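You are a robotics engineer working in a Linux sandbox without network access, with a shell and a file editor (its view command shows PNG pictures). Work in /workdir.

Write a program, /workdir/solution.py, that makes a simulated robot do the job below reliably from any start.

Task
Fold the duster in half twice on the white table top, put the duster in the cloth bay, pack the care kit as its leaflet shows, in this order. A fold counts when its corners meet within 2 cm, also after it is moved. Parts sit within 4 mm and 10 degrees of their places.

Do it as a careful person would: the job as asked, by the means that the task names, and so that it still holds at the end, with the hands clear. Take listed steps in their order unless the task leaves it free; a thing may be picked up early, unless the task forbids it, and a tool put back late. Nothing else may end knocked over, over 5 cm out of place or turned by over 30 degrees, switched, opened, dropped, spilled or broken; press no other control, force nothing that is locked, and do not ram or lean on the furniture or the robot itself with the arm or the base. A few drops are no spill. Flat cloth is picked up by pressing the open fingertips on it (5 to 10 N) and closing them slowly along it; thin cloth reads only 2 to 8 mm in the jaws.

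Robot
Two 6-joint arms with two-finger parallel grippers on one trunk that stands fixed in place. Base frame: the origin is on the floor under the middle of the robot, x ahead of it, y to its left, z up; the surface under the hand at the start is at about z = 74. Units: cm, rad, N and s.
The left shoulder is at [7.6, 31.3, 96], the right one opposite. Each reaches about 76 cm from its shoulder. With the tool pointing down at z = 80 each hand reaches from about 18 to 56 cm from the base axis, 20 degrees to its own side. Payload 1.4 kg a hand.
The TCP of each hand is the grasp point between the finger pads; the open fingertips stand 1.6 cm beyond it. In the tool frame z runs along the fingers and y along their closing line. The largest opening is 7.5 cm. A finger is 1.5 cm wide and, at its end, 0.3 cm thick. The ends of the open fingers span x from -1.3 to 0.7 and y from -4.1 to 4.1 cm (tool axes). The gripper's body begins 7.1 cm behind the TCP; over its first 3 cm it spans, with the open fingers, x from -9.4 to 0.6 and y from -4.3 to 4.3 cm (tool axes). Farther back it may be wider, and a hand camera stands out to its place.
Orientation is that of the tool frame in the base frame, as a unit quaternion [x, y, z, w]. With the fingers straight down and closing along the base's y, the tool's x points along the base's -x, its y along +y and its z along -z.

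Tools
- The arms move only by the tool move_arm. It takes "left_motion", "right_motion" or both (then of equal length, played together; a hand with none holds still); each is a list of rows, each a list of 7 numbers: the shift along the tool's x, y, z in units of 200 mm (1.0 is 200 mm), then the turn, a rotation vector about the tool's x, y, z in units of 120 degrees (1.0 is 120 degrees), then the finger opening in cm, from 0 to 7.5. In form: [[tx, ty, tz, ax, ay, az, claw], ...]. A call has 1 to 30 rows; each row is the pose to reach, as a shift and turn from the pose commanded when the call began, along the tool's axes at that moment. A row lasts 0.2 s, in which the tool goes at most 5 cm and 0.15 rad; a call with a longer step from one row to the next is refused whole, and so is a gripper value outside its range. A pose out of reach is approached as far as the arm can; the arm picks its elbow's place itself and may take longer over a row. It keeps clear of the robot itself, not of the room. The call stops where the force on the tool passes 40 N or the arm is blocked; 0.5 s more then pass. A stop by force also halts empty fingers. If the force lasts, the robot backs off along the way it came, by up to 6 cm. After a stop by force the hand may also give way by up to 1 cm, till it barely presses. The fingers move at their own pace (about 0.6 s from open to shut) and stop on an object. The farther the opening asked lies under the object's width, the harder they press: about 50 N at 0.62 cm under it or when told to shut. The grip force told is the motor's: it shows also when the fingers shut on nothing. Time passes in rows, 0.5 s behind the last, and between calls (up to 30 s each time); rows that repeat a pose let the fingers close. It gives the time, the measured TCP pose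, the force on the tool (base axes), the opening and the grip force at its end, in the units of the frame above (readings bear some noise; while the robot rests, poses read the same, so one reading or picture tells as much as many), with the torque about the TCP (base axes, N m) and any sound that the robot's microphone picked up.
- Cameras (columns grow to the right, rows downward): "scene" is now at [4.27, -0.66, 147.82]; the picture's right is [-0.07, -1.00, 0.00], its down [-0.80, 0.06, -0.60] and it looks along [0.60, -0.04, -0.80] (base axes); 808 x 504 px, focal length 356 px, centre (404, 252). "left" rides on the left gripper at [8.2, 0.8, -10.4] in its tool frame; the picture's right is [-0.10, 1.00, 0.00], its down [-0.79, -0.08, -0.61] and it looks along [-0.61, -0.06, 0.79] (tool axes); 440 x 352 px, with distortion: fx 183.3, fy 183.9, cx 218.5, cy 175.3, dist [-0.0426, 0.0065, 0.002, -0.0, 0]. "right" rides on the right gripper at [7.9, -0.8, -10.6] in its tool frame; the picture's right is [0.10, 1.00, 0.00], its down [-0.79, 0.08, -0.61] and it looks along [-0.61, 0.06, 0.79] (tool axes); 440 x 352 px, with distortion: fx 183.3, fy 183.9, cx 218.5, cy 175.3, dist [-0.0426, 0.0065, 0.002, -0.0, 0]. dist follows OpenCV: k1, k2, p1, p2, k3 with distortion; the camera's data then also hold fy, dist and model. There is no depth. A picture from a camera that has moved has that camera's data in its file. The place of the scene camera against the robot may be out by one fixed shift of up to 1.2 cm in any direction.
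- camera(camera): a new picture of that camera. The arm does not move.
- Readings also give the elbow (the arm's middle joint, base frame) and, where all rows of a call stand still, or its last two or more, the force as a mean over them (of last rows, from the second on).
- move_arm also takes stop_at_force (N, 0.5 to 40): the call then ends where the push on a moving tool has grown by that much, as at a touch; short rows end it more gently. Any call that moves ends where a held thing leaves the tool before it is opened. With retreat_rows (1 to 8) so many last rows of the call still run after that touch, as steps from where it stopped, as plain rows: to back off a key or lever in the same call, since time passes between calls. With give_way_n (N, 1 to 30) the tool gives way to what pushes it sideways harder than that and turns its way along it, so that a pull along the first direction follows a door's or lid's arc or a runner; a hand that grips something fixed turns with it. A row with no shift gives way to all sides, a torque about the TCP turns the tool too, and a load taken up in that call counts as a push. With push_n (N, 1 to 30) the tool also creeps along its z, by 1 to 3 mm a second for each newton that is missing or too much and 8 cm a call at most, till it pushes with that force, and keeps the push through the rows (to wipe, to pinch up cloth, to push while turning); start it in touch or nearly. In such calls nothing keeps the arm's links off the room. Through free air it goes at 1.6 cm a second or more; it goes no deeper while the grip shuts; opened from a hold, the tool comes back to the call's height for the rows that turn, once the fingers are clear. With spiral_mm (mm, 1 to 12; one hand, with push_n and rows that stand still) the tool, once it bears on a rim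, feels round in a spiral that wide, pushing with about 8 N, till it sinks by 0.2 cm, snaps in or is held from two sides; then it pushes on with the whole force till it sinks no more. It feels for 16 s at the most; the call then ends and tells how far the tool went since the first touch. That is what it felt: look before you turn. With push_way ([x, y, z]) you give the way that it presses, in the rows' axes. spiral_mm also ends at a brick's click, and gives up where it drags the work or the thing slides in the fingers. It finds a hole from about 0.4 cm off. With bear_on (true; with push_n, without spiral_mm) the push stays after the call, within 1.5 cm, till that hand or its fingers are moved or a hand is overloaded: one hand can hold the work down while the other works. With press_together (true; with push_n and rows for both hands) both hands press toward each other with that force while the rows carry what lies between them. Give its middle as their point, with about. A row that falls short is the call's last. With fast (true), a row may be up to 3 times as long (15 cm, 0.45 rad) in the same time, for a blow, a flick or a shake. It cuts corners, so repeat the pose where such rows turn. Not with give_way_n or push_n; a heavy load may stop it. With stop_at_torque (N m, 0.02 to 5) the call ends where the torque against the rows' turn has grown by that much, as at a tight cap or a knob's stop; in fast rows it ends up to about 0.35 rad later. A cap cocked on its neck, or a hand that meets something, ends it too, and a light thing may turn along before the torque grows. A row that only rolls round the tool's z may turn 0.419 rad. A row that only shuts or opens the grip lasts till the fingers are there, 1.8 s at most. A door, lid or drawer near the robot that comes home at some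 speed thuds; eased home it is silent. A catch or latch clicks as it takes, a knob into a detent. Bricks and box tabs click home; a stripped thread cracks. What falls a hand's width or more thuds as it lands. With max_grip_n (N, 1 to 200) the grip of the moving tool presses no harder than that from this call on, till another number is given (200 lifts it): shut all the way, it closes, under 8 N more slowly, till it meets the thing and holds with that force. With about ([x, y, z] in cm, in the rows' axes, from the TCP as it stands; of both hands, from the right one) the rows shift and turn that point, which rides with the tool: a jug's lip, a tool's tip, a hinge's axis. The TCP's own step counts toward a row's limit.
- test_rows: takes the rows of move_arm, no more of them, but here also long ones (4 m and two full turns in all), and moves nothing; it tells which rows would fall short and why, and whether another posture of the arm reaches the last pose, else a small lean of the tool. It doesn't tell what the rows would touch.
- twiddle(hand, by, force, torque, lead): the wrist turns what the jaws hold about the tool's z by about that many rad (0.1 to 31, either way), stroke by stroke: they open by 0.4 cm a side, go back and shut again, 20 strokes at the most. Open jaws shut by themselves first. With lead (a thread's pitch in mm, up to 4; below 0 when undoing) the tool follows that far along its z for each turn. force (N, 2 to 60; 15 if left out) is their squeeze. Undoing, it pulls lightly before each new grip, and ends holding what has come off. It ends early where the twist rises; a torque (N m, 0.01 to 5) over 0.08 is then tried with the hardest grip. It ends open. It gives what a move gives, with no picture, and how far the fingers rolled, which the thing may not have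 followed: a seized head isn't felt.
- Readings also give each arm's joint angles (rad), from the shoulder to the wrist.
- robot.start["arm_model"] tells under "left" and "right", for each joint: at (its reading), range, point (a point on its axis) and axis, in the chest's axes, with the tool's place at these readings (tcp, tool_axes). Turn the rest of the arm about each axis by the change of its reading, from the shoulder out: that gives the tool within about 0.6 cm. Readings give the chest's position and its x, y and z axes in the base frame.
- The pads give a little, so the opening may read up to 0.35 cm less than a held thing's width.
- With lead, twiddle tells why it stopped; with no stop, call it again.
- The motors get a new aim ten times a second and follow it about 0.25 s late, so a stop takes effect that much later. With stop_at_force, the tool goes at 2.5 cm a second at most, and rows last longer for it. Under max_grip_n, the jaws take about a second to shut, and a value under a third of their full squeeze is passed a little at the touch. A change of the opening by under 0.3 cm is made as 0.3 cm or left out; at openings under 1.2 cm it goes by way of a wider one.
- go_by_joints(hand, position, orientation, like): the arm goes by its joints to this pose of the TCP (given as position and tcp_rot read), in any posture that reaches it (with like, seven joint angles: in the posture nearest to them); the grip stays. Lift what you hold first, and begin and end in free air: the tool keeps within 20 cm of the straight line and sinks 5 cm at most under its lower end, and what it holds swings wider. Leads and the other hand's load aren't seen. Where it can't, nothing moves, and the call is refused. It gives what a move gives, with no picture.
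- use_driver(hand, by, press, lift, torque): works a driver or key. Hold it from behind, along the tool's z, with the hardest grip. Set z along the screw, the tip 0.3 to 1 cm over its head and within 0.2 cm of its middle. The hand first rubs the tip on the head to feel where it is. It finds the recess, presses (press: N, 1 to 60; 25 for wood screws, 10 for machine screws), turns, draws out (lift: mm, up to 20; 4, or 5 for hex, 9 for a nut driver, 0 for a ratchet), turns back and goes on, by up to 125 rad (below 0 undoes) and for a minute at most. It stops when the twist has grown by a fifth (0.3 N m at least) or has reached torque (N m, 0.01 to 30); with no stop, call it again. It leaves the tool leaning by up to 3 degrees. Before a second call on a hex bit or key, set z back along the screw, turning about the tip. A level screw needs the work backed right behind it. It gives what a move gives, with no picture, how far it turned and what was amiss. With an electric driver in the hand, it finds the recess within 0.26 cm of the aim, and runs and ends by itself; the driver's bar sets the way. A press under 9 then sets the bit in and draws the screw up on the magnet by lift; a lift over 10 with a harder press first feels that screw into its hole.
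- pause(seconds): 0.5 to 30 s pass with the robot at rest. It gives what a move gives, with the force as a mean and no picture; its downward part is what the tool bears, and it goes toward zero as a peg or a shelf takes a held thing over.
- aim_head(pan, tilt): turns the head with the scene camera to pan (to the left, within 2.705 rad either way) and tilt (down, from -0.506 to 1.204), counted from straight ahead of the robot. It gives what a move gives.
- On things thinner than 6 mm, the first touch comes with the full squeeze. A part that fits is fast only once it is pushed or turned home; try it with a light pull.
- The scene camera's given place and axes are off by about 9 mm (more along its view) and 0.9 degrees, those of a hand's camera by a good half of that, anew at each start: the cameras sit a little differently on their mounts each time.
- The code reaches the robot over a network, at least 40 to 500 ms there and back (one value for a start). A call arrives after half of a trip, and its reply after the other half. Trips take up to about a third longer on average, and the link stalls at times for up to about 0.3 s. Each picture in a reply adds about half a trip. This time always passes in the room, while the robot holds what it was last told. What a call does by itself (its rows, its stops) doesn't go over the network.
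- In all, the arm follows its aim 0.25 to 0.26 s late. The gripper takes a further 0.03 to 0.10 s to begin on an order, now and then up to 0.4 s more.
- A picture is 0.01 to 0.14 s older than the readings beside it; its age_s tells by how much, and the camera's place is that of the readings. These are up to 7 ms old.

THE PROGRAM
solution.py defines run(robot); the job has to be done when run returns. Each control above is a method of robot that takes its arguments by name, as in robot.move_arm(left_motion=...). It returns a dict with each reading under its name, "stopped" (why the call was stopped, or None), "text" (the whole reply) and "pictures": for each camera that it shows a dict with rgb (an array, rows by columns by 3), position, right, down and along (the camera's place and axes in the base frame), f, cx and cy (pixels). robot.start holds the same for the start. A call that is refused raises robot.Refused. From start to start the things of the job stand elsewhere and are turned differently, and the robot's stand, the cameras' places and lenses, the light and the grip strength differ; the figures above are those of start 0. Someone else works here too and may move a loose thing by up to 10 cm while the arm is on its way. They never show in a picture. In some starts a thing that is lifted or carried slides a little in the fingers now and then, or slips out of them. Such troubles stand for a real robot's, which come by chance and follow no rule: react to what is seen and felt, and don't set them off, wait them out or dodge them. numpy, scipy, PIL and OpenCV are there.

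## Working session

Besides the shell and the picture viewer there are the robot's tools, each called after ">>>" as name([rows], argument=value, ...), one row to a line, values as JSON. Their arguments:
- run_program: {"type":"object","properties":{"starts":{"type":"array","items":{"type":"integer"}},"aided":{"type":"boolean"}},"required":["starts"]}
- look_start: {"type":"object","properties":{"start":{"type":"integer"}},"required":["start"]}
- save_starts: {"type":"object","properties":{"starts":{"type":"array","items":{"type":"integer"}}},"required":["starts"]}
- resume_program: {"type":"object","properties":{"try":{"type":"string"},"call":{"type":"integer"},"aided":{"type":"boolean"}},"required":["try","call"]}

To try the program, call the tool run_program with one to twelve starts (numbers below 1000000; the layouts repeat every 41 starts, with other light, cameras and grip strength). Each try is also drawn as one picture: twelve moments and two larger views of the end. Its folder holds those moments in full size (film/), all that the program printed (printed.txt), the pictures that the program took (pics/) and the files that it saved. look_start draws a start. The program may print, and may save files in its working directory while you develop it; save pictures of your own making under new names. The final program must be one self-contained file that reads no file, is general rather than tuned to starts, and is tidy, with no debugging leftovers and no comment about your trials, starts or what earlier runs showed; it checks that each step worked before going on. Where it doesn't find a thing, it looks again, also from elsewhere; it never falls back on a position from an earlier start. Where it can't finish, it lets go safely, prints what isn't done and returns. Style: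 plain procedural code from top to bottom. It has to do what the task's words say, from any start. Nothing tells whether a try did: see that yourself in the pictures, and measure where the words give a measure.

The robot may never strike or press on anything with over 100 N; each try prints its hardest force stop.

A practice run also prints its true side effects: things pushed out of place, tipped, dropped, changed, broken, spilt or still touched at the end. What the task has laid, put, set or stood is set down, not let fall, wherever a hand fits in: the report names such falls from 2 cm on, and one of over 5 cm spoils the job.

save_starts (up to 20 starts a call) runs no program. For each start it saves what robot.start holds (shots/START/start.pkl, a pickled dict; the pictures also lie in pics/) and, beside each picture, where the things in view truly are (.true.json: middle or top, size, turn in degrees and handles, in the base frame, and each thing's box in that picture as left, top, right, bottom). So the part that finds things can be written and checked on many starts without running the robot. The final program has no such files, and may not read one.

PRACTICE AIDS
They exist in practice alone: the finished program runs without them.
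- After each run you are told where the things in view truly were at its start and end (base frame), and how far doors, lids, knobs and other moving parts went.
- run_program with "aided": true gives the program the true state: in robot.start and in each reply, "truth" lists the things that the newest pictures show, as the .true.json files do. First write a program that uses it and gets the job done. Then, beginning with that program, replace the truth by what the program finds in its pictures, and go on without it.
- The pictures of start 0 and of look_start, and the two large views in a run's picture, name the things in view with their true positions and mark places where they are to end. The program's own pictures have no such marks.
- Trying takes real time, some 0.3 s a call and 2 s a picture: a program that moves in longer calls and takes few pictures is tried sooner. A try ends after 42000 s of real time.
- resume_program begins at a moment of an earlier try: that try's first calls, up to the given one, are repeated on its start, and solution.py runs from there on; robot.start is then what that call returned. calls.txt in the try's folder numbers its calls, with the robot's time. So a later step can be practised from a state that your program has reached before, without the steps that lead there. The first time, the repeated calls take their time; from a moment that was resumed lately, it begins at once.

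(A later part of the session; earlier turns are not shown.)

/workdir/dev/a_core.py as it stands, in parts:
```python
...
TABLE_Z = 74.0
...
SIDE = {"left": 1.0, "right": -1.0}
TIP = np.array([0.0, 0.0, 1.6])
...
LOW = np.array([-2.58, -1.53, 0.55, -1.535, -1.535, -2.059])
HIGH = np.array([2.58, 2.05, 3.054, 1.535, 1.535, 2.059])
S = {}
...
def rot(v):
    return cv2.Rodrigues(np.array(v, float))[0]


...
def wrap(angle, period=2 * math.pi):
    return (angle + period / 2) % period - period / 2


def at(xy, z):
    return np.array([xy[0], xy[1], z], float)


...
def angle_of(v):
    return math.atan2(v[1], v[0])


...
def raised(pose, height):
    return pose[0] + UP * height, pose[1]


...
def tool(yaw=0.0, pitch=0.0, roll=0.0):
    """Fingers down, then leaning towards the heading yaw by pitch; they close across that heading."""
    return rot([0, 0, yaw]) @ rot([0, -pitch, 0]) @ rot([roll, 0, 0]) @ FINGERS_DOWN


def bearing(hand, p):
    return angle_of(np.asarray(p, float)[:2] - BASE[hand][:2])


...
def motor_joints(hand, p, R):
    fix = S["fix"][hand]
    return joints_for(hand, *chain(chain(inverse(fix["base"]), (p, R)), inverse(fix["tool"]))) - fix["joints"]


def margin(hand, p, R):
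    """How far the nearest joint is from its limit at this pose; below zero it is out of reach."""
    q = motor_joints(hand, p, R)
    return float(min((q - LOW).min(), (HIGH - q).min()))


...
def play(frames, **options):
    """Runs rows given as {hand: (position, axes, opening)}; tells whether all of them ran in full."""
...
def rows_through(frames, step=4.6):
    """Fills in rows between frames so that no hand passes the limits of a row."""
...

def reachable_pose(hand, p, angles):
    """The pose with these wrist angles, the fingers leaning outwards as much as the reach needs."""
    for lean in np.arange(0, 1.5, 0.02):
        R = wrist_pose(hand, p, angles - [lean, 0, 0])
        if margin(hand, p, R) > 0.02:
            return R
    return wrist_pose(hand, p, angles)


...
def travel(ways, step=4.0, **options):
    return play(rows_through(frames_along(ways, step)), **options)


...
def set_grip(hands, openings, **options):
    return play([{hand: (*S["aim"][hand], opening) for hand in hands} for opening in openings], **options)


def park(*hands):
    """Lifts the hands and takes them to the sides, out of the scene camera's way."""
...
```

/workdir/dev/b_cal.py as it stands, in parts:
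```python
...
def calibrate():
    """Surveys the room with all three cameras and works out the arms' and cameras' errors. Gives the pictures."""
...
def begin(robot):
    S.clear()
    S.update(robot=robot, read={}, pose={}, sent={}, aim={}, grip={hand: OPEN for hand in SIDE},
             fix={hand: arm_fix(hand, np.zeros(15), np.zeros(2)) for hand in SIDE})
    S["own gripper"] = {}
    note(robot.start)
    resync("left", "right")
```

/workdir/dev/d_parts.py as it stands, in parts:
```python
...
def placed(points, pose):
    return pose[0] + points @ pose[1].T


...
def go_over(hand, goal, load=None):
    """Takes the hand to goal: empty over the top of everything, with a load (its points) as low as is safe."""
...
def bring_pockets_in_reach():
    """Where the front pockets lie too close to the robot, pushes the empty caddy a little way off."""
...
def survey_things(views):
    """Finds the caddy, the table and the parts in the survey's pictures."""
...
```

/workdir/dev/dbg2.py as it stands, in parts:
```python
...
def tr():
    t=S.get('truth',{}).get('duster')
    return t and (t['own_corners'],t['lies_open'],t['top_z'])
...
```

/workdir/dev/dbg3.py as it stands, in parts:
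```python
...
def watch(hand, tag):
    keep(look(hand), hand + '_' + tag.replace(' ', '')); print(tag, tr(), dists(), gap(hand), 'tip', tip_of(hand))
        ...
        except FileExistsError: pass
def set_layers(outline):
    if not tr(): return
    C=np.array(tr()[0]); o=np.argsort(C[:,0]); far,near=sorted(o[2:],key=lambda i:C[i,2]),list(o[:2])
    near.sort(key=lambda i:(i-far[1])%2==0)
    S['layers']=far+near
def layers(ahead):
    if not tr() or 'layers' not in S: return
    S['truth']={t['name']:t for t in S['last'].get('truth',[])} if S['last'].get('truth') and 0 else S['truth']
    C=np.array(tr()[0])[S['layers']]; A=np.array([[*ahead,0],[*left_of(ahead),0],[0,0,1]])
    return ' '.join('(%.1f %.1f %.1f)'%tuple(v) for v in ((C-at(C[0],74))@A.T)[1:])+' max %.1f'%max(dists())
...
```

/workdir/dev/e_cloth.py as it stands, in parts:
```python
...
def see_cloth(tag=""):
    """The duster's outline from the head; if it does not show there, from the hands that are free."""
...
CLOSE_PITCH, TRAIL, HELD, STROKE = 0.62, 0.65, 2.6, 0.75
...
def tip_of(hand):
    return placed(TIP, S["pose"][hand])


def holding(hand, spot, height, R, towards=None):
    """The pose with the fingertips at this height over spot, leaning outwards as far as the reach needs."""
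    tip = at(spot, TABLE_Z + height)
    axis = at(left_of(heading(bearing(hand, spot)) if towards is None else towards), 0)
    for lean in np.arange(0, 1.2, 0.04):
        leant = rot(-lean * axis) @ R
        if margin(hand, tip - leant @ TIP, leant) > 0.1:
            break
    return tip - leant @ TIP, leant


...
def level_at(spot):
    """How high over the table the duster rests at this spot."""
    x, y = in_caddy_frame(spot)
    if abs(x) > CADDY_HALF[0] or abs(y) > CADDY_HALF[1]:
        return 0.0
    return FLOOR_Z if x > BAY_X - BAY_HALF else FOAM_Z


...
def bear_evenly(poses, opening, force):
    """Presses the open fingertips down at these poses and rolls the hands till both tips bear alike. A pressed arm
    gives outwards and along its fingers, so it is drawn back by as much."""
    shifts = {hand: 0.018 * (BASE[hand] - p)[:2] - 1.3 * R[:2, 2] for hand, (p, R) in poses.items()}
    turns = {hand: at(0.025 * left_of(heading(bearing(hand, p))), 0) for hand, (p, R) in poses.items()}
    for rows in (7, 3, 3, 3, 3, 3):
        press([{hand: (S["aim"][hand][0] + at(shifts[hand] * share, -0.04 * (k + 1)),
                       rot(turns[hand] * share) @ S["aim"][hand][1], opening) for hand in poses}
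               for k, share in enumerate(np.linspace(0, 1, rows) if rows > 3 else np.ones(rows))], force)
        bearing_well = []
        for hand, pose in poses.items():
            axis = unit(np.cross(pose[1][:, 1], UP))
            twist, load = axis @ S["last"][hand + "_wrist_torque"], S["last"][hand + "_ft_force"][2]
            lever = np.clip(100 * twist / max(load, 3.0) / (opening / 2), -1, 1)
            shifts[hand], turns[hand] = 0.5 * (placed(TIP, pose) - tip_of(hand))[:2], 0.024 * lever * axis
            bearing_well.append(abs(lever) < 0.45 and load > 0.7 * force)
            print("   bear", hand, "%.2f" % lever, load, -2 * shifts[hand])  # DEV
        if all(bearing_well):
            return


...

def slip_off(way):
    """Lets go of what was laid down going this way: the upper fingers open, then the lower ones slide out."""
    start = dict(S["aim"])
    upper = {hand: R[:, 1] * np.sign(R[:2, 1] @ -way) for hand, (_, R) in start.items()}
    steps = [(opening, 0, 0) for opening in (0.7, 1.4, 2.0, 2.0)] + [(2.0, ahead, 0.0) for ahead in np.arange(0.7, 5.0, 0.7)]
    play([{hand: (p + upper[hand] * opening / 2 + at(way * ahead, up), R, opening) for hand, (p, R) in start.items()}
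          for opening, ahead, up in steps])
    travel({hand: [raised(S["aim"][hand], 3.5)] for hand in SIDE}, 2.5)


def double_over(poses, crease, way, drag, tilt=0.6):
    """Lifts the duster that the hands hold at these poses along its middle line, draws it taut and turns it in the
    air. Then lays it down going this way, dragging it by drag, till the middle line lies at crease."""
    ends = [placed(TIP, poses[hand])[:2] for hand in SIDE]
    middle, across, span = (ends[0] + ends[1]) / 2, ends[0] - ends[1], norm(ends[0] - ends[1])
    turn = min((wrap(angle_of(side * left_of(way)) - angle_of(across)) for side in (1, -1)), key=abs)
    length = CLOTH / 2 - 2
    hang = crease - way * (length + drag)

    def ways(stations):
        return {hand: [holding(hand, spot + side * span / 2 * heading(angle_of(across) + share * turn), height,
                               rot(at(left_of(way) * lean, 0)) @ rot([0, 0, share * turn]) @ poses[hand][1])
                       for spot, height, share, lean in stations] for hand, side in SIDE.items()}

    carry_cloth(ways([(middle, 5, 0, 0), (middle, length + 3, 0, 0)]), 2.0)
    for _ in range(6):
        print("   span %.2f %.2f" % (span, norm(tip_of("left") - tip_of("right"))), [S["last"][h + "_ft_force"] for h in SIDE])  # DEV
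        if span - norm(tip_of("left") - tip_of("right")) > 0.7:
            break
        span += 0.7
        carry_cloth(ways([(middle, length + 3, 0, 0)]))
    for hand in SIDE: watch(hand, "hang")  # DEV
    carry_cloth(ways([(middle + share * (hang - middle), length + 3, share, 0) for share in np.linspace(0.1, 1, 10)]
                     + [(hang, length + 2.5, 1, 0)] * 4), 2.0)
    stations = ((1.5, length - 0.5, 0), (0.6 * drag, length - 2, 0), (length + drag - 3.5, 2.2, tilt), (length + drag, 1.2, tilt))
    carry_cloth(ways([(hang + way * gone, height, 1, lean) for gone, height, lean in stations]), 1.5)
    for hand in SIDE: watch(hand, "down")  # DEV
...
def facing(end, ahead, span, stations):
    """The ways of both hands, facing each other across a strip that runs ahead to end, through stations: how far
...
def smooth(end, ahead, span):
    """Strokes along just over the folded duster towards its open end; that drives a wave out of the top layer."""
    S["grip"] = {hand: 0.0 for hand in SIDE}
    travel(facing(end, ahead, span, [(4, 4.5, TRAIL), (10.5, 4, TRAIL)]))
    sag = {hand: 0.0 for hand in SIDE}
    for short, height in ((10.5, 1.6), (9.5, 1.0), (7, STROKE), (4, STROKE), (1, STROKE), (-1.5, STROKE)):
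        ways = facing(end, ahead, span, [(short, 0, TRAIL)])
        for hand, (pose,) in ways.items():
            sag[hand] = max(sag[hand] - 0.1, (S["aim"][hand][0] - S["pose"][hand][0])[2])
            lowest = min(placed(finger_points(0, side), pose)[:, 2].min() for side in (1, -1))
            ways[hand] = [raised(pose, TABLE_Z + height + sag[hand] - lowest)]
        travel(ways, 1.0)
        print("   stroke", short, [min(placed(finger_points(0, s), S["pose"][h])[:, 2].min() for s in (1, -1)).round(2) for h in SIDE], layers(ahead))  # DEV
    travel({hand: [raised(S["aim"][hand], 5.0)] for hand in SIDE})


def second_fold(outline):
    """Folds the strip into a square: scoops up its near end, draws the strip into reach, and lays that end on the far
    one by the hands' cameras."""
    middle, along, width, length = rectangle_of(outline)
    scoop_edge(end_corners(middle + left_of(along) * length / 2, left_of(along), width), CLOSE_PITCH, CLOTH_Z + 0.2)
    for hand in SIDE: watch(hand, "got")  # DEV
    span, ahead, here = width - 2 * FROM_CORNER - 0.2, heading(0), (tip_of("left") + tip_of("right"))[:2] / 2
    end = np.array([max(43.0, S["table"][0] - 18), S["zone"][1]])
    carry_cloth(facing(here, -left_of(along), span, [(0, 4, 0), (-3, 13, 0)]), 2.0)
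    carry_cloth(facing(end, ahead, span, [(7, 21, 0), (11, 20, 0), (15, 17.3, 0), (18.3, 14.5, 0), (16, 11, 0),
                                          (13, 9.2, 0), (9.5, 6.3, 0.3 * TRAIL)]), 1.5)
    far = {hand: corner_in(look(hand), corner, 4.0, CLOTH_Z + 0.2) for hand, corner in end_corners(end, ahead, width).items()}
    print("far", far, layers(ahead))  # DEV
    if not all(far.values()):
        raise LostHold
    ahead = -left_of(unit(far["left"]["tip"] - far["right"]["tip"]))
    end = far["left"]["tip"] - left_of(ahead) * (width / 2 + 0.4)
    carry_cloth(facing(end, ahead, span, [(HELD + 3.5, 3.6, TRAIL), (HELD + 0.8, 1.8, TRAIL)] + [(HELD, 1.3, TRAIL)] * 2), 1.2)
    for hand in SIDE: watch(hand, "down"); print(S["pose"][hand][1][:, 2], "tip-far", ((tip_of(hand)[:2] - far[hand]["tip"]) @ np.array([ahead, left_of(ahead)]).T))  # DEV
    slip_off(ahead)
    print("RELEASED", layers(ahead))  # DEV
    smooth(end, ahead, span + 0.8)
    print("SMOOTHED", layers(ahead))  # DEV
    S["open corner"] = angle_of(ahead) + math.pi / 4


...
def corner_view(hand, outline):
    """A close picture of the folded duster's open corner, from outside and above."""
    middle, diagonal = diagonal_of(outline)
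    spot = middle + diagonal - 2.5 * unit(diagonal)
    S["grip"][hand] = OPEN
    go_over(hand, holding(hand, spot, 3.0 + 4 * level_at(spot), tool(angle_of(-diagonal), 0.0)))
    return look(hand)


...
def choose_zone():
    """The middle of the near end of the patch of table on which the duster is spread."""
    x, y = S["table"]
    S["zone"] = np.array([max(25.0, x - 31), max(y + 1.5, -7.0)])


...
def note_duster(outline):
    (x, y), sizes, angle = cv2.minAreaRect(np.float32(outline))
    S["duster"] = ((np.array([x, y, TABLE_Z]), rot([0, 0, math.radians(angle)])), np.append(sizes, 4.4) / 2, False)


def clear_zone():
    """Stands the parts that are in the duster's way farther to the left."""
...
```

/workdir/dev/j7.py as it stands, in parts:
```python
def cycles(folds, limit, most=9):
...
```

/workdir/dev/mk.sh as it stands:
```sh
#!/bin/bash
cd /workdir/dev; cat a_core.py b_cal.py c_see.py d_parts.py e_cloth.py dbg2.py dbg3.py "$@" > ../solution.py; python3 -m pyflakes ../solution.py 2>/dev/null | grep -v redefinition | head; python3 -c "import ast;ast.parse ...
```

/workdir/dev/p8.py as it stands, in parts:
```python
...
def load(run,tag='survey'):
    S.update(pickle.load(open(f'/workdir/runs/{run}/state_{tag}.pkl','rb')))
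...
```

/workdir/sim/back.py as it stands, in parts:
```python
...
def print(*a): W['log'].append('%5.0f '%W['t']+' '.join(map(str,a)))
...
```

```bash
cd /workdir; python3 - <<'E'
import re
p='dev/a_core.py'; s=open(p).read()
s=s.replace('''def margin(hand, p, R):
    """How far the nearest joint is from its limit at this pose; below zero it is out of reach."""
    q = motor_joints(hand, p, R)
    return float(min((q - LOW).min(), (HIGH - q).min()))''','''def margin(hand, p, R, joints=slice(6)):
    """How far the nearest joint is from its limit at this pose; below zero it is out of reach."""
    q = motor_joints(hand, p, R)
    return float(np.minimum(q - LOW, HIGH - q)[joints].min())''')
s=s.replace('''        if margin(hand, p, R) > 0.02:
            return R''','''        if margin(hand, p, R, slice(1, 4)) > 0.04:
            return R''')
s=s.replace('''def reachable_pose(hand, p, angles):
    """The pose with these wrist angles, the fingers leaning outwards as much as the reach needs."""
    for lean in np.arange(0, 1.5, 0.02):''','''def reachable_pose(hand, p, angles):
    """The pose with these wrist angles, the fingers leaning outwards as much as the reach needs."""
    for lean in np.arange(0, 1.5, 0.015):''')
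open(p,'w').write(s)
p='dev/e_cloth.py'; s=open(p).read()
s=s.replace('''    for lean in np.arange(0, 1.2, 0.04):
        leant = rot(-lean * axis) @ R
        if margin(hand, tip - leant @ TIP, leant) > 0.1:''','''    for lean in np.arange(0, 1.2, 0.025):
        leant = rot(-lean * axis) @ R
        if margin(hand, tip - leant @ TIP, leant, slice(1, 4)) > 0.1:''')
s=s.replace('''    for rows in (7, 3, 3, 3, 3, 3):
''','''    gains, levers = {hand: 0.02 for hand in poses}, {hand: 0.0 for hand in poses}
    for rows in (7, 3, 3, 3, 3, 3):
''')
s=s.replace('''            shifts[hand], turns[hand] = 0.5 * (placed(TIP, pose) - tip_of(hand))[:2], 0.024 * lever * axis
''','''            gains[hand] *= 0.55 if lever * levers[hand] < -0.1 else 1.0
            shifts[hand], turns[hand] = 0.5 * (placed(TIP, pose) - tip_of(hand))[:2], gains[hand] * lever * axis
            levers[hand] = lever
''')
old=s[s.index('def slip_off(way):'):s.index('def double_over')]
new='''def slip_off(way):
    """Lets go of what was laid down going this way: the upper fingers open, then the lower ones slide out."""
    start, frames = dict(S["aim"]), []
    steps = [(opening, 0, 0) for opening in (0.7, 1.4, 2.0, 2.0)] + [(2.0, ahead, 0) for ahead in np.arange(0.7, 5.0, 0.7)]
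    for opening, ahead, up in steps + [(2.0, 5.3, 1.0), (2.0, 5.3, 3.5)]:
        frames.append({})
        for hand, (p, R) in start.items():
            tip = placed(TIP, (p, R)) + R[:, 1] * np.sign(R[:2, 1] @ -way) * opening / 2 + at(way * ahead, up)
            frames[-1][hand] = (*holding(hand, tip[:2], tip[2] - TABLE_Z, R), opening)
    play(rows_through(frames))


'''
s=s.replace(old,new)
s=s.replace('''    S["grip"] = {hand: 0.0 for hand in SIDE}
    travel(facing(end, ahead, span, [(4, 4.5, TRAIL), (10.5, 4, TRAIL)]))
''','''    travel(facing(end, ahead, span, [(4, 5, TRAIL), (10.5, 4.5, TRAIL)]))
    set_grip(SIDE, [0.0] * 2)
    for hand in SIDE: watch(hand, "before")  # DEV
''')
s=s.replace('''    for short, height in ((10.5, 1.6), (9.5, 1.0), (7, STROKE), (4, STROKE), (1, STROKE), (-1.5, STROKE)):''','''    for short, height in ((10.5, 1.6), (9.5, 1.0), (7, STROKE), (4, STROKE), (1, STROKE), (-1.5, STROKE), (-2.5, 5)):''')
s=s.replace('''for h in SIDE], layers(ahead))  # DEV
    travel({hand: [raised(S["aim"][hand], 5.0)] for hand in SIDE})
''','''for h in SIDE])  # DEV
    for hand in SIDE: watch(hand, "after")  # DEV
''')
s=s.replace('''    print("RELEASED", layers(ahead))  # DEV
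    smooth(end, ahead, span + 0.8)
''','''    watch("left", "released"); print("RELEASED", layers(ahead))  # DEV
    smooth(end, ahead, span + 0.8)
''')
s=s.replace('''    go_over(hand, holding(hand, spot, 3.0 + 4 * level_at(spot), tool(angle_of(-diagonal), 0.0)))''','''    yaw = bearing(hand, spot) + np.clip(wrap(angle_of(-diagonal) - bearing(hand, spot)), -1.85, 1.85)
    go_over(hand, holding(hand, spot, 3.0 + 4 * level_at(spot), tool(yaw, 0.0)))''')
open(p,'w').write(s)
p='dev/dbg3.py'; s=open(p).read()
s=s.replace("near.sort(key=lambda i:(i-far[1])%2==0)","near.sort(key=lambda i:(i-far[1])%2==0)")
open(p,'w').write(s)
E
python3 - <<'E'
import json
t=json.load(open('/workdir/shots/11/pics/000_scene.true.json')) if 0 else None
import glob
f=glob.glob('/workdir/shots/11/**/*scene*.true.json',recursive=True)[0]
for t in json.load(open(f)):
    if 'dust' in t['name']: print(t)
E
grep -n "margin(" dev/[a-e]_*.py
```

```text
dev/a_core.py:169:def margin(hand, p, R, joints=slice(6)):
dev/a_core.py:242:        if margin(hand, p, R, slice(1, 4)) > 0.04:
dev/d_parts.py:544:        if room > 0.2 and min(margin(hand, *pose) for pose in way) > 0.02 and accepted({hand: way[:4]}):
dev/e_cloth.py:160:        if margin(hand, tip - leant @ TIP, leant, slice(1, 4)) > 0.1:
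dev/e_cloth.py:194:            if min(margin(hand, *raised(pose, up)) for up in (0, 5)) > 0.08 and \
dev/e_cloth_old.py:115:        if margin(hand, tip - R @ TIP, R) > 0.1:
dev/e_cloth_old.py:126:        if min(margin(hand, *raised(pose, up)) for up in (0, 5)) > 0.08 and \
dev/e_cloth_v2.py:140:        if margin(hand, tip - R @ TIP, R) > 0.1:
dev/e_cloth_v2.py:152:            if min(margin(hand, *raised(pose, up)) for up in (0, 5)) > 0.08 and \
dev/e_cloth_v2.py:469:        margin("right", at(middle + along * y, TABLE_Z + height) - tool(yaw, pitch) @ TIP, tool(yaw, pitch))
dev/e_cloth_v3.py:154:        if margin(hand, tip - leant @ TIP, leant) > 0.1:
dev/e_cloth_v3.py:166:            if min(margin(hand, *raised(pose, up)) for up in (0, 5)) > 0.08 and \
dev/e_cloth_v4.py:159:        if margin(hand, tip - leant @ TIP, leant) > 0.1:
dev/e_cloth_v4.py:171:            if min(margin(hand, *raised(pose, up)) for up in (0, 5)) > 0.08 and \Traceback (most recent call last):
  File "<stdin>", line 6, in <module>
TypeError: string indices must be integers, not 'str'
```

```bash
cd /workdir; python3 - <<'E'
p='dev/dbg3.py'; s=open(p).read()
old=s[s.index('def set_layers'):s.index('def layers')]
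new='''def set_layers(outline):
    if not tr(): return
    C=np.array(tr()[0]); o=np.argsort(C[:,0]); far,near=list(o[2:]),list(o[:2])
    mate={f:next((n for n in near if (n-f)%2),near[0]) for f in far}
    far.sort(key=lambda f:C[f,2]+C[mate[f],2])
    S['layers']=[far[0],far[1],mate[far[1]],mate[far[0]]]
'''
s=s.replace(old,new)
open(p,'w').write(s)
E
cat > dev/l0.py <<'E'

def run(robot):
    begin(robot)
    survey_things(calibrate())
    choose_zone(); park('left', 'right'); print('zone', S['zone'], S['table'])
    S['dice'] = np.random.default_rng(0)
    try:
        note_duster(see_cloth('start'))
        bring_pockets_in_reach(); park('left', 'right')
        clear_zone()
        cycles(0, 620, 2)
    except Failed as e:
        print('FAILED', e)
E
sed -n 330,665p dev/d_parts.py; cat dev/e9.py
```

```text
    return best[1]


def carry(plan, held, goal):
    """Carries the part till it is at the pose goal. Tells whether it is still in the hand."""
    hand, name = plan["hand"], plan["name"]
    S["parts"].pop(name, None)
    load = placed(PARTS[name]["edges"][0][::4], held)
    for _ in range(2):
        if go_over(hand, chain(goal, inverse(held)), load) and holds(plan):
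            return True
        if not holds(plan):
            break
    S["lost at"] = S["pose"][hand][0]
    return False


def stand(plan, held):
    """Carries the part to its goal on the table and sets it down."""
    hand, name, goal = plan["hand"], plan["name"], plan["goal"]
    if not carry(plan, held, raised(goal, 2.0)):
        return False
    held = in_hand(plan, look(hand), held)
    travel({hand: [chain(raised(goal, height), inverse(held)) for height in (1.0, 0.4, 0.0, -0.3)]}, step=1.0)
    st(hand, "stood")  # DEV
    S["parts"][name] = (at(chain(S["pose"][hand], held)[0], goal[0][2]), goal[1])
    let_go_of(plan)
    return True


def shift_part(hand, name, wanted, allowed):
    """Stands the part elsewhere, first moving a part that is in the way. Tells whether there was a way to try."""
    pitches = (-45, -30, -15, 0, 10, 20, 30, 40, 48, 53, 57, 58.5, 63)
    goals = standing_places(name, hand, wanted, allowed)
    plan = plan_move(hand, name, goals, pitches)
    loose = [other for other in S["parts"] if other != name and other not in S["packed"]]
    unhindered = plan or plan_move(hand, name, goals, pitches, loose)
    if plan is None and unhindered:
        cloud, spot = placed(hand_points(OPEN), tool_on(unhindered["start"], unhindered["grasp"])), S["parts"][name][0]
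        for other in sorted(loose, key=lambda other: distances(cloud, obstacles()[other]).min())[:3]:
            goals = standing_places(other, hand, S["table"] + [-15, 48], lambda spots: (
                np.linalg.norm(spots[:, None] - cloud[::8, :2], axis=2).min(1) > 8) & (spots[:, 1] > spot[1]))
            plan = plan or plan_move(hand, other, goals, pitches)
    if plan is None:
        return False
    if hand == "left" and S["aim"]["right"][0][1] > -25 or hand == "right" and S["aim"]["left"][0][1] < 45:
        park("left" if hand == "right" else "right")
    print("shift", hand, plan["name"], "pitch %.0f cost %.2f" % (np.degrees(plan["pitch"]), plan["cost"]), plan["start"][0], plan["goal"][0])  # DEV
    held = take(plan)
    if held is None or not stand(plan, held):
        put_back(plan, held) if held is not None and holds(plan) else locate(plan["name"])
    return True


# ---------------------------------------------------------------- packing

POCKET_PITCHES = (0, 5, 10, 15, 20, -8, -15)
LAST_BIT = 1.05


def pocket_pose(name):
    x, y = ROUND_POCKETS[name][:2] if name in ROUND_POCKETS else (FRONT_ROW_X, S["stick pockets"].get(name, 0.0))
    seat = np.array([x, y, FLOOR_Z + PARTS[name]["size"][2] / 2])
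    return chain(S["caddy"], (seat, rot([0, 0, math.pi / 2])))


def pocket_goals(name):
    """The part's poses in its pocket; for want of room it may be let go to slide down the last bit by itself."""
    return [(0.5 * short, raised(pose, short)) for pose in variants(name, pocket_pose(name))
            for short in ((0.0, LAST_BIT) if name in STICKS else (0.0,))]


def pockets_in_reach(shift):
    """Whether, with the caddy shifted so, the right hand could set each part in next to the earlier ones."""
    actual = {key: S[key] for key in ("caddy", "parts")}
    S.update(caddy=(S["caddy"][0] + at(shift, 0), S["caddy"][1]), parts={})
    for name in PARTS:
        grasps = (grasp_of(name, pitch, crosswise) for pitch in np.radians(POCKET_PITCHES)
                  for crosswise in ((0, 1) if name == "cork" else (0,)))
        if not any(easiest("right", pocket_goals(name), grasp, width + 0.8, obstacles()) for grasp, width in grasps):
            print("pocket out of reach", name, shift)  # DEV
            break
        S["parts"][name] = pocket_pose(name)
    all_in = len(S["parts"]) == len(PARTS)
    S.update(actual)
    return all_in


def locate_caddy():
    """Finds the caddy anew; the packed parts have gone along with it."""
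    park("right")
    views = [look("scene")]
    score, pose = find_caddy(views)
    if score < SEEN or norm(pose[0] - S["caddy"][0]) > 0.5:
        spot = (S["caddy"] if score < SEEN else pose)[0]
        score, pose = find_caddy(views + overviews(spot, "right"))
        if score < SEEN:
            raise Failed("the caddy is not to be found")
        S["caddy"] = pose
        S["parts"].update({name: pocket_pose(name) for name in S["packed"]})
    print("caddy", score, pose[0], np.degrees(rotvec(pose[1])[2]), S["truth"].get("care kit caddy", {}).get("centre"))  # DEV


def push_caddy(wall, towards, yaw, pitch, distance):
    """Pushes on a point of the caddy's wall with both open fingertips; wall, towards and yaw are in its frame."""
    R, way = S["caddy"][1] @ tool(yaw, pitch), S["caddy"][1] @ at(heading(towards), 0)
    fingers = finger_points(OPEN, 1)[:16] @ R.T
    touch = placed(at(wall, 1.4), S["caddy"]) - way * (fingers @ way).max() - UP * fingers[:, 2].min()
    S["grip"]["right"] = OPEN
    if go_over("right", (touch - 1.2 * way + UP * 4, R)):
        straight("right", touch - 1.2 * way, step=1.5)
        straight("right", touch + way * distance, step=0.6)
        behind = float((S["aim"]["right"][0] - S["pose"]["right"][0]) @ way)
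        straight("right", touch + way * (distance + min(behind + 0.2, 2.2)), step=0.4, rest=1)
        st("right", "pushed")  # DEV
        straight("right", S["pose"]["right"][0] - 1.3 * way, step=1.0)
    locate_caddy()


def slide_caddy_sideways(y):
    for _ in range(3):
        by = y - S["caddy"][0][1]
        if abs(by) > 1.2:
            side = math.copysign(1, by)
            push_caddy((0, -side * CADDY_HALF[1]), side * math.pi / 2, -math.pi / 2, 0.0 if by > 0 else 0.6, abs(by))


def bring_pockets_in_reach():
    """Where the front pockets lie too close to the robot, pushes the empty caddy a little way off."""
    shifts = [(0, 0), (1.5, 0), (3, 0)] + [(3, -aside) for aside in (2.5, 5, 7.5, 10, 12.5)]
    ahead, aside = next((shift for shift in shifts if pockets_in_reach(np.array(shift) - [0.7, 0])), shifts[-1])
    print("shift caddy", ahead, aside)  # DEV
    slide_caddy_sideways(S["caddy"][0][1] + aside)
    if ahead:
        push_caddy((BAY_X + BAY_HALF, 0), 0.0, 0.0, 0.6, ahead)


def read_labels(views):
    """Which stick belongs in which pocket, from the colours of the labels in front of the pockets."""
    spots = placed(np.array([[LABEL_X, y, FOAM_Z] for y in STICK_POCKETS_Y]), S["caddy"])
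    votes = np.zeros((4, 4))
    for view in views:
        pixels = project(view, spots)
        votes += [sample(likeness(view, stick), pixels) * sample(view["free"], pixels, 0) for stick in STICKS]
    print("labels", votes)  # DEV
    return {STICKS[i]: STICK_POCKETS_Y[j] for i, j in zip(*linear_sum_assignment(-votes))}


def leaving_out(view, clouds):
    """The same picture without what these clouds of points cover."""
    covered = np.zeros_like(view["free"])
    for points in clouds:
        ahead = points[(points - view["pose"][0]) @ view["pose"][1][:, 2] > 1.0]
        if len(ahead):
            cv2.fillPoly(covered, [cv2.convexHull(np.int32(project(view, ahead) + 0.5))], 1)
    return dict(view, free=view["free"] * (1 - cv2.dilate(covered, np.ones((7, 7), np.uint8))))


def above_foam(name):
    return upper_part(PARTS[name], FOAM_Z - FLOOR_Z - PARTS[name]["size"][2] / 2 - 0.1)


def packed_clouds():
    return [placed(above_foam(name)["edges"][0], S["parts"][name]) for name in S["packed"]]


def unhidden(view, point):
    """The same picture without the packed parts that stand nearer to the camera than this point."""
    eye = view["pose"][0][:2]
    return leaving_out(view, [cloud for cloud in packed_clouds() if norm(cloud.mean(0)[:2] - eye) < norm(point[:2] - eye) - 1])


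def caddy_from(view):
    """The caddy's pose as this close picture shows it, or None if it is no longer there."""
    pose = fit_pose(CADDY, [view], S["caddy"], [0.5, 0.5, 0.2, 0.004, 0.004, 0.015], (7, 4, 2, 1.5))
    score = support(CADDY, [view], pose[0][None], pose[1], shaded=True)[0]
    print("caddy_from %.2f" % score)  # DEV
    return pose if score > 0.2 else None


def height_in_pocket(name, view):
    """How far above its seat the picture shows the part in its pocket, or None if it is not there."""
    view = unhidden(view, pocket_pose(name)[0])
    p, R = chain(caddy_from(leaving_out(view, packed_clouds())) or S["caddy"], chain(inverse(S["caddy"]), pocket_pose(name)))
    heights = np.arange(-0.3, 3.0, 0.15)
    scores = np.max([support(above_foam(name), [view], p + [x, y, 0] + heights[:, None] * UP, R, shaded=True)
                     for x, y in grid((-0.1, -0.1), (0.1, 0.1), 0.1)], 0) - 0.05 * np.maximum(heights - 0.3, 0)
    print("in pocket", name, "%.2f at %.2f" % (scores.max(), heights[scores.argmax()]), "low %.2f" % scores[:6].max())  # DEV
    keep(view, name + "_in", shapes=[(above_foam(name), (p + heights[scores.argmax()] * UP, R))])  # DEV
    return heights[scores.argmax()] if scores.max() > 0.15 else None


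# The way of a part's lowest corner into the pocket's corner: two shifts, the height over the foam, the share of tilt.
ENTRY = [(-0.25, -0.25, 0.7, 1), (-0.25, -0.25, 0.3, 1), (-0.25, -0.25, 0.0, 1), (-0.25, -0.25, -0.3, 1), (-0.25, -0.25, -0.5, 1),
         (0.0, -0.25, -0.55, 1), (0.3, -0.25, -0.55, 1), (0.6, -0.2, -0.55, 1), (0.45, 0.1, -0.6, 1),
         (0.35, 0.4, -0.6, 1), (0.3, 0.65, -0.65, 1), (0.3, 0.45, -0.8, 0.9), (0.3, 0.3, -1.0, 0.7),
         (0.2, 0.2, -1.2, 0.45), (0.1, 0.1, -1.4, 0.2), (0, 0, -1.6, 0), (0, 0, -1.6, 0)]


def entry_way(name, goal, lean):
    """The part's poses on the way into the pocket: tilted towards lean, its low corner is guided by the walls."""
    size = PARTS[name]["size"]
    corner = at(lean * size[:2] * (0.35 if PARTS[name]["round"] else 0.5), -size[2] / 2)
    tilt = np.cross(UP, at(lean * np.maximum(0.28 / size[:2], 0.05), 0))
    return [chain(goal, (corner + at(lean * [a, b], FOAM_Z - FLOOR_Z + height) - rot(tilt * share) @ corner,
                         rot(tilt * share))) for a, b, height, share in ENTRY]


def leans_for(plan, held, goal):
    """The sides towards which the hand has room to tilt the part, the best first."""
    hand, things, ranked = plan["hand"], obstacles((plan["name"],)), []
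    for lean in np.array([(1, 1), (-1, -1), (1, -1), (-1, 1)]):
        way = [chain(pose, inverse(held)) for pose in entry_way(plan["name"], goal, lean)[::3]]
        room = min(clearance(placed(hand_points(plan["width"]), pose), things) for pose in way)
        if room > 0.2 and min(margin(hand, *pose) for pose in way) > 0.02 and accepted({hand: way[:4]}):
            ranked.append((-min(room, 1.0), len(ranked), lean))
    print("leans", ranked)  # DEV
    return [lean for _, _, lean in sorted(ranked)] or [np.zeros(2)]


def line_up(plan, held, seat, lean):
    """Brings the part to the start of its way in by the hand's camera. Gives the tool's way and the part's hold."""
    hand, name = plan["hand"], plan["name"]
    held = in_hand(plan, look(hand), held)
    for _ in range(4):
        view = look(hand)
        caddy = caddy_from(leaving_out(view, packed_clouds() + [placed(PARTS[name]["edges"][0], chain(view["tool"], held))]))
        if caddy is None:
            return None, held
        way = [chain(pose, inverse(held)) for pose in entry_way(name, chain(caddy, seat), lean)]
        off = np.append(way[0][0] - view["tool"][0], rotvec(way[0][1] @ view["tool"][1].T))
        keep(view, name + "_servo", shapes=[(CADDY, caddy), (PARTS[name], chain(view["tool"], held))], k=2)  # DEV
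        T = S["truth"]  # DEV
        if TN[name] in T and "care kit caddy" in T:  # DEV
            print("servo", name, off[:3], np.degrees(off[3:]), "caddy", caddy[0] - S["caddy"][0], "err", np.array(T[TN[name]]["centre"]) - T["care kit caddy"]["centre"] + [0, 0, 1.7] - chain(view["tool"], held)[0] + caddy[0], T["care kit caddy"]["centre"])  # DEV
        if norm(off[:3] * [1, 1, 0.5]) < 0.18 and norm(off[3:]) < 0.025:
            break
        straight(hand, *nudged(S["aim"][hand], off))
    return way, held


def insert(plan, held):
    """Carries the part over its pocket and sets it in. Tells whether it is in; if not, it may still be held."""
    hand, name, depth = plan["hand"], plan["name"], FOAM_Z - FLOOR_Z
    goal = (pocket_pose(name)[0], plan["goal"][1])
    seat, rest = chain(inverse(S["caddy"]), goal), LAST_BIT - (plan["goal"][0] - goal[0])[2]
    if not carry(plan, held, raised(goal, depth + 1.6)):
        return False
    for lean in (leans_for(plan, held, goal) * 6)[:6]:
        way, held = line_up(plan, held, seat, lean)
        if way is None:
            break
        lag = 0.5 * (S["aim"][hand][0] - S["pose"][hand][0])
        play(rows_through([{hand: (p + lag, R, 0.0)} for p, R in way[1:]]))
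        above = S["pose"][hand][0][2] - way[-1][0][2]
        st(hand, "entered %s %.2f" % (lean, above))  # DEV
        if holds(plan) and above < 0.7:
            if rest > 0.5:
                straight(hand, *raised(S["aim"][hand], -rest - 0.45), step=0.5, rest=1)
                st(hand, "home %.2f" % (S["pose"][hand][0][2] - way[-1][0][2] + rest))  # DEV
            let_go_of(plan, 0.9)
            return True
        if not holds(plan):
            S["lost at"] = S["pose"][hand][0]
            break
        straight(hand, *raised(way[-1], 3.2))
    return False


def put_back(plan, held):
    """Stands a part that could not be brought to its goal on free table."""
    hand, name = plan["hand"], plan["name"]
    goals = standing_places(name, hand, S["pose"][hand][0][:2], lambda spots: spots[:, 1] > S["caddy"][0][1])
    choice = easiest(hand, goals, plan["grasp"], plan["width"] + 0.8, obstacles((name,)))
    if choice is None or not stand(dict(plan, goal=choice[1]), held):
        if holds(plan):
            raise Failed(f"there is no way to set the part '{name}' down")
        locate(name)


def handy(spots):
    """Which of these spots the right hand reaches with its fingers straight down."""
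    return (np.linalg.norm(spots - BASE["right"][:2], axis=1) < 46) & (spots[:, 1] > S["caddy"][0][1])


def pack(name):
    """Gets the part into its pocket; the left hand first passes it over where the right one cannot reach it."""
    relay = np.array([max(30.0, S["table"][0] - 27), -8.0])
    for _ in range(10):
        park("left")
        if S["aim"]["right"][0][1] > S["caddy"][0][1] + 12:
            park("right")
        check_parts()
        plan = plan_move("right", name, pocket_goals(name), POCKET_PITCHES)
        if plan is None:
            hands = ("left", "right") if S["parts"][name][0][1] > 3 else ("right", "left")
            if not any(shift_part(hand, name, relay - [0, 8 * (hand == "right")], handy) for hand in hands):
                locate(name)
            continue
        print("insert", name, "pitch %.0f cost %.2f" % (np.degrees(plan["pitch"]), plan["cost"]), plan["start"][0], np.degrees(angle_of(-chain(plan["goal"], plan["grasp"])[1][:, 0])).round(), plan["goal"][0][2] - pocket_pose(name)[0][2])  # DEV
        held = take(plan)
        if held is not None and insert(plan, held):
            height = height_in_pocket(name, look("right"))
            if height is None:
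                heights = [height_in_pocket(name, view) for view in overviews(pocket_pose(name)[0], "right")]
                height = min((height for height in heights if height is not None), default=None)
            S["parts"][name] = raised(pocket_pose(name), height or 0.0)
            if height is not None and height < 0.7:
                S["parts"][name] = pocket_pose(name)
                S["packed"].append(name)
                return
            if height is None:
                locate(name)
        elif held is not None and holds(plan):
            put_back(plan, held)
            locate_caddy()
        else:
            locate(name)
    raise Failed(f"the part '{name}' is not in its pocket")


def survey_things(views):
    """Finds the caddy, the table and the parts in the survey's pictures."""
    views = [studied(view) for view in views]
    score, S["caddy"] = find_caddy([view for view in views if view["name"] != "left"])
    if score < SEEN:
        raise Failed("the caddy is not to be found")
    S.update(table=find_table(views[0]), parts={}, packed=[], shown={}, duster=None)
    S["stick pockets"] = read_labels([view for view in views if view["name"] == "right"])
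    print("caddy", score, S["caddy"][0], "table", S["table"], S["stick pockets"])  # DEV
    for name in PARTS:
        score, pose = search_part(name, [view for view in views if view["name"] != "right"], stands=True)
        if score > SEEN:
            S["parts"][name] = pose
        if score < 0.45:
            locate(name)

def cloth_mask(view):
    a, b, light = np.moveaxis(cv2.GaussianBlur(view["tones"], (0, 0), 0.7), -1, 0)
    return np.uint8((a > 0.27) & (a < 0.7) & (b > 0.55)) * view["free"]

def run(robot):
    begin(robot)
    views = calibrate()
    print('calibrated')
    survey_things(views)
    park('left', 'right')
    v = look('scene')
    c = max(cv2.findContours(cloth_mask(v), cv2.RETR_EXTERNAL, cv2.CHAIN_APPROX_NONE)[0], key=cv2.contourArea)
    P = on_plane(v, c[:, 0], 75)[:, :2]
    (x, y), (w, h), a = cv2.minAreaRect(P.astype(np.float32))
    S['duster'] = ((np.array([x, y, 75.5]), rot([0, 0, d(a)])), np.array([w / 2, h / 2, 2.0]), False)
    print(S['duster'])
    dump('survey')
    try:
        y0 = S['caddy'][0][1]
        bring_pockets_in_reach()
        for name in PARTS:
            pack(name)
            print('packed', name)
        slide_caddy_sideways(y0)
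    except Failed as e:
        print('FAILED', e)
    park('left', 'right')
    snap()
```

```bash
cd /workdir; dev/mk.sh j7.py l0.py; grep -c "def run" solution.py
```

```text
1
```

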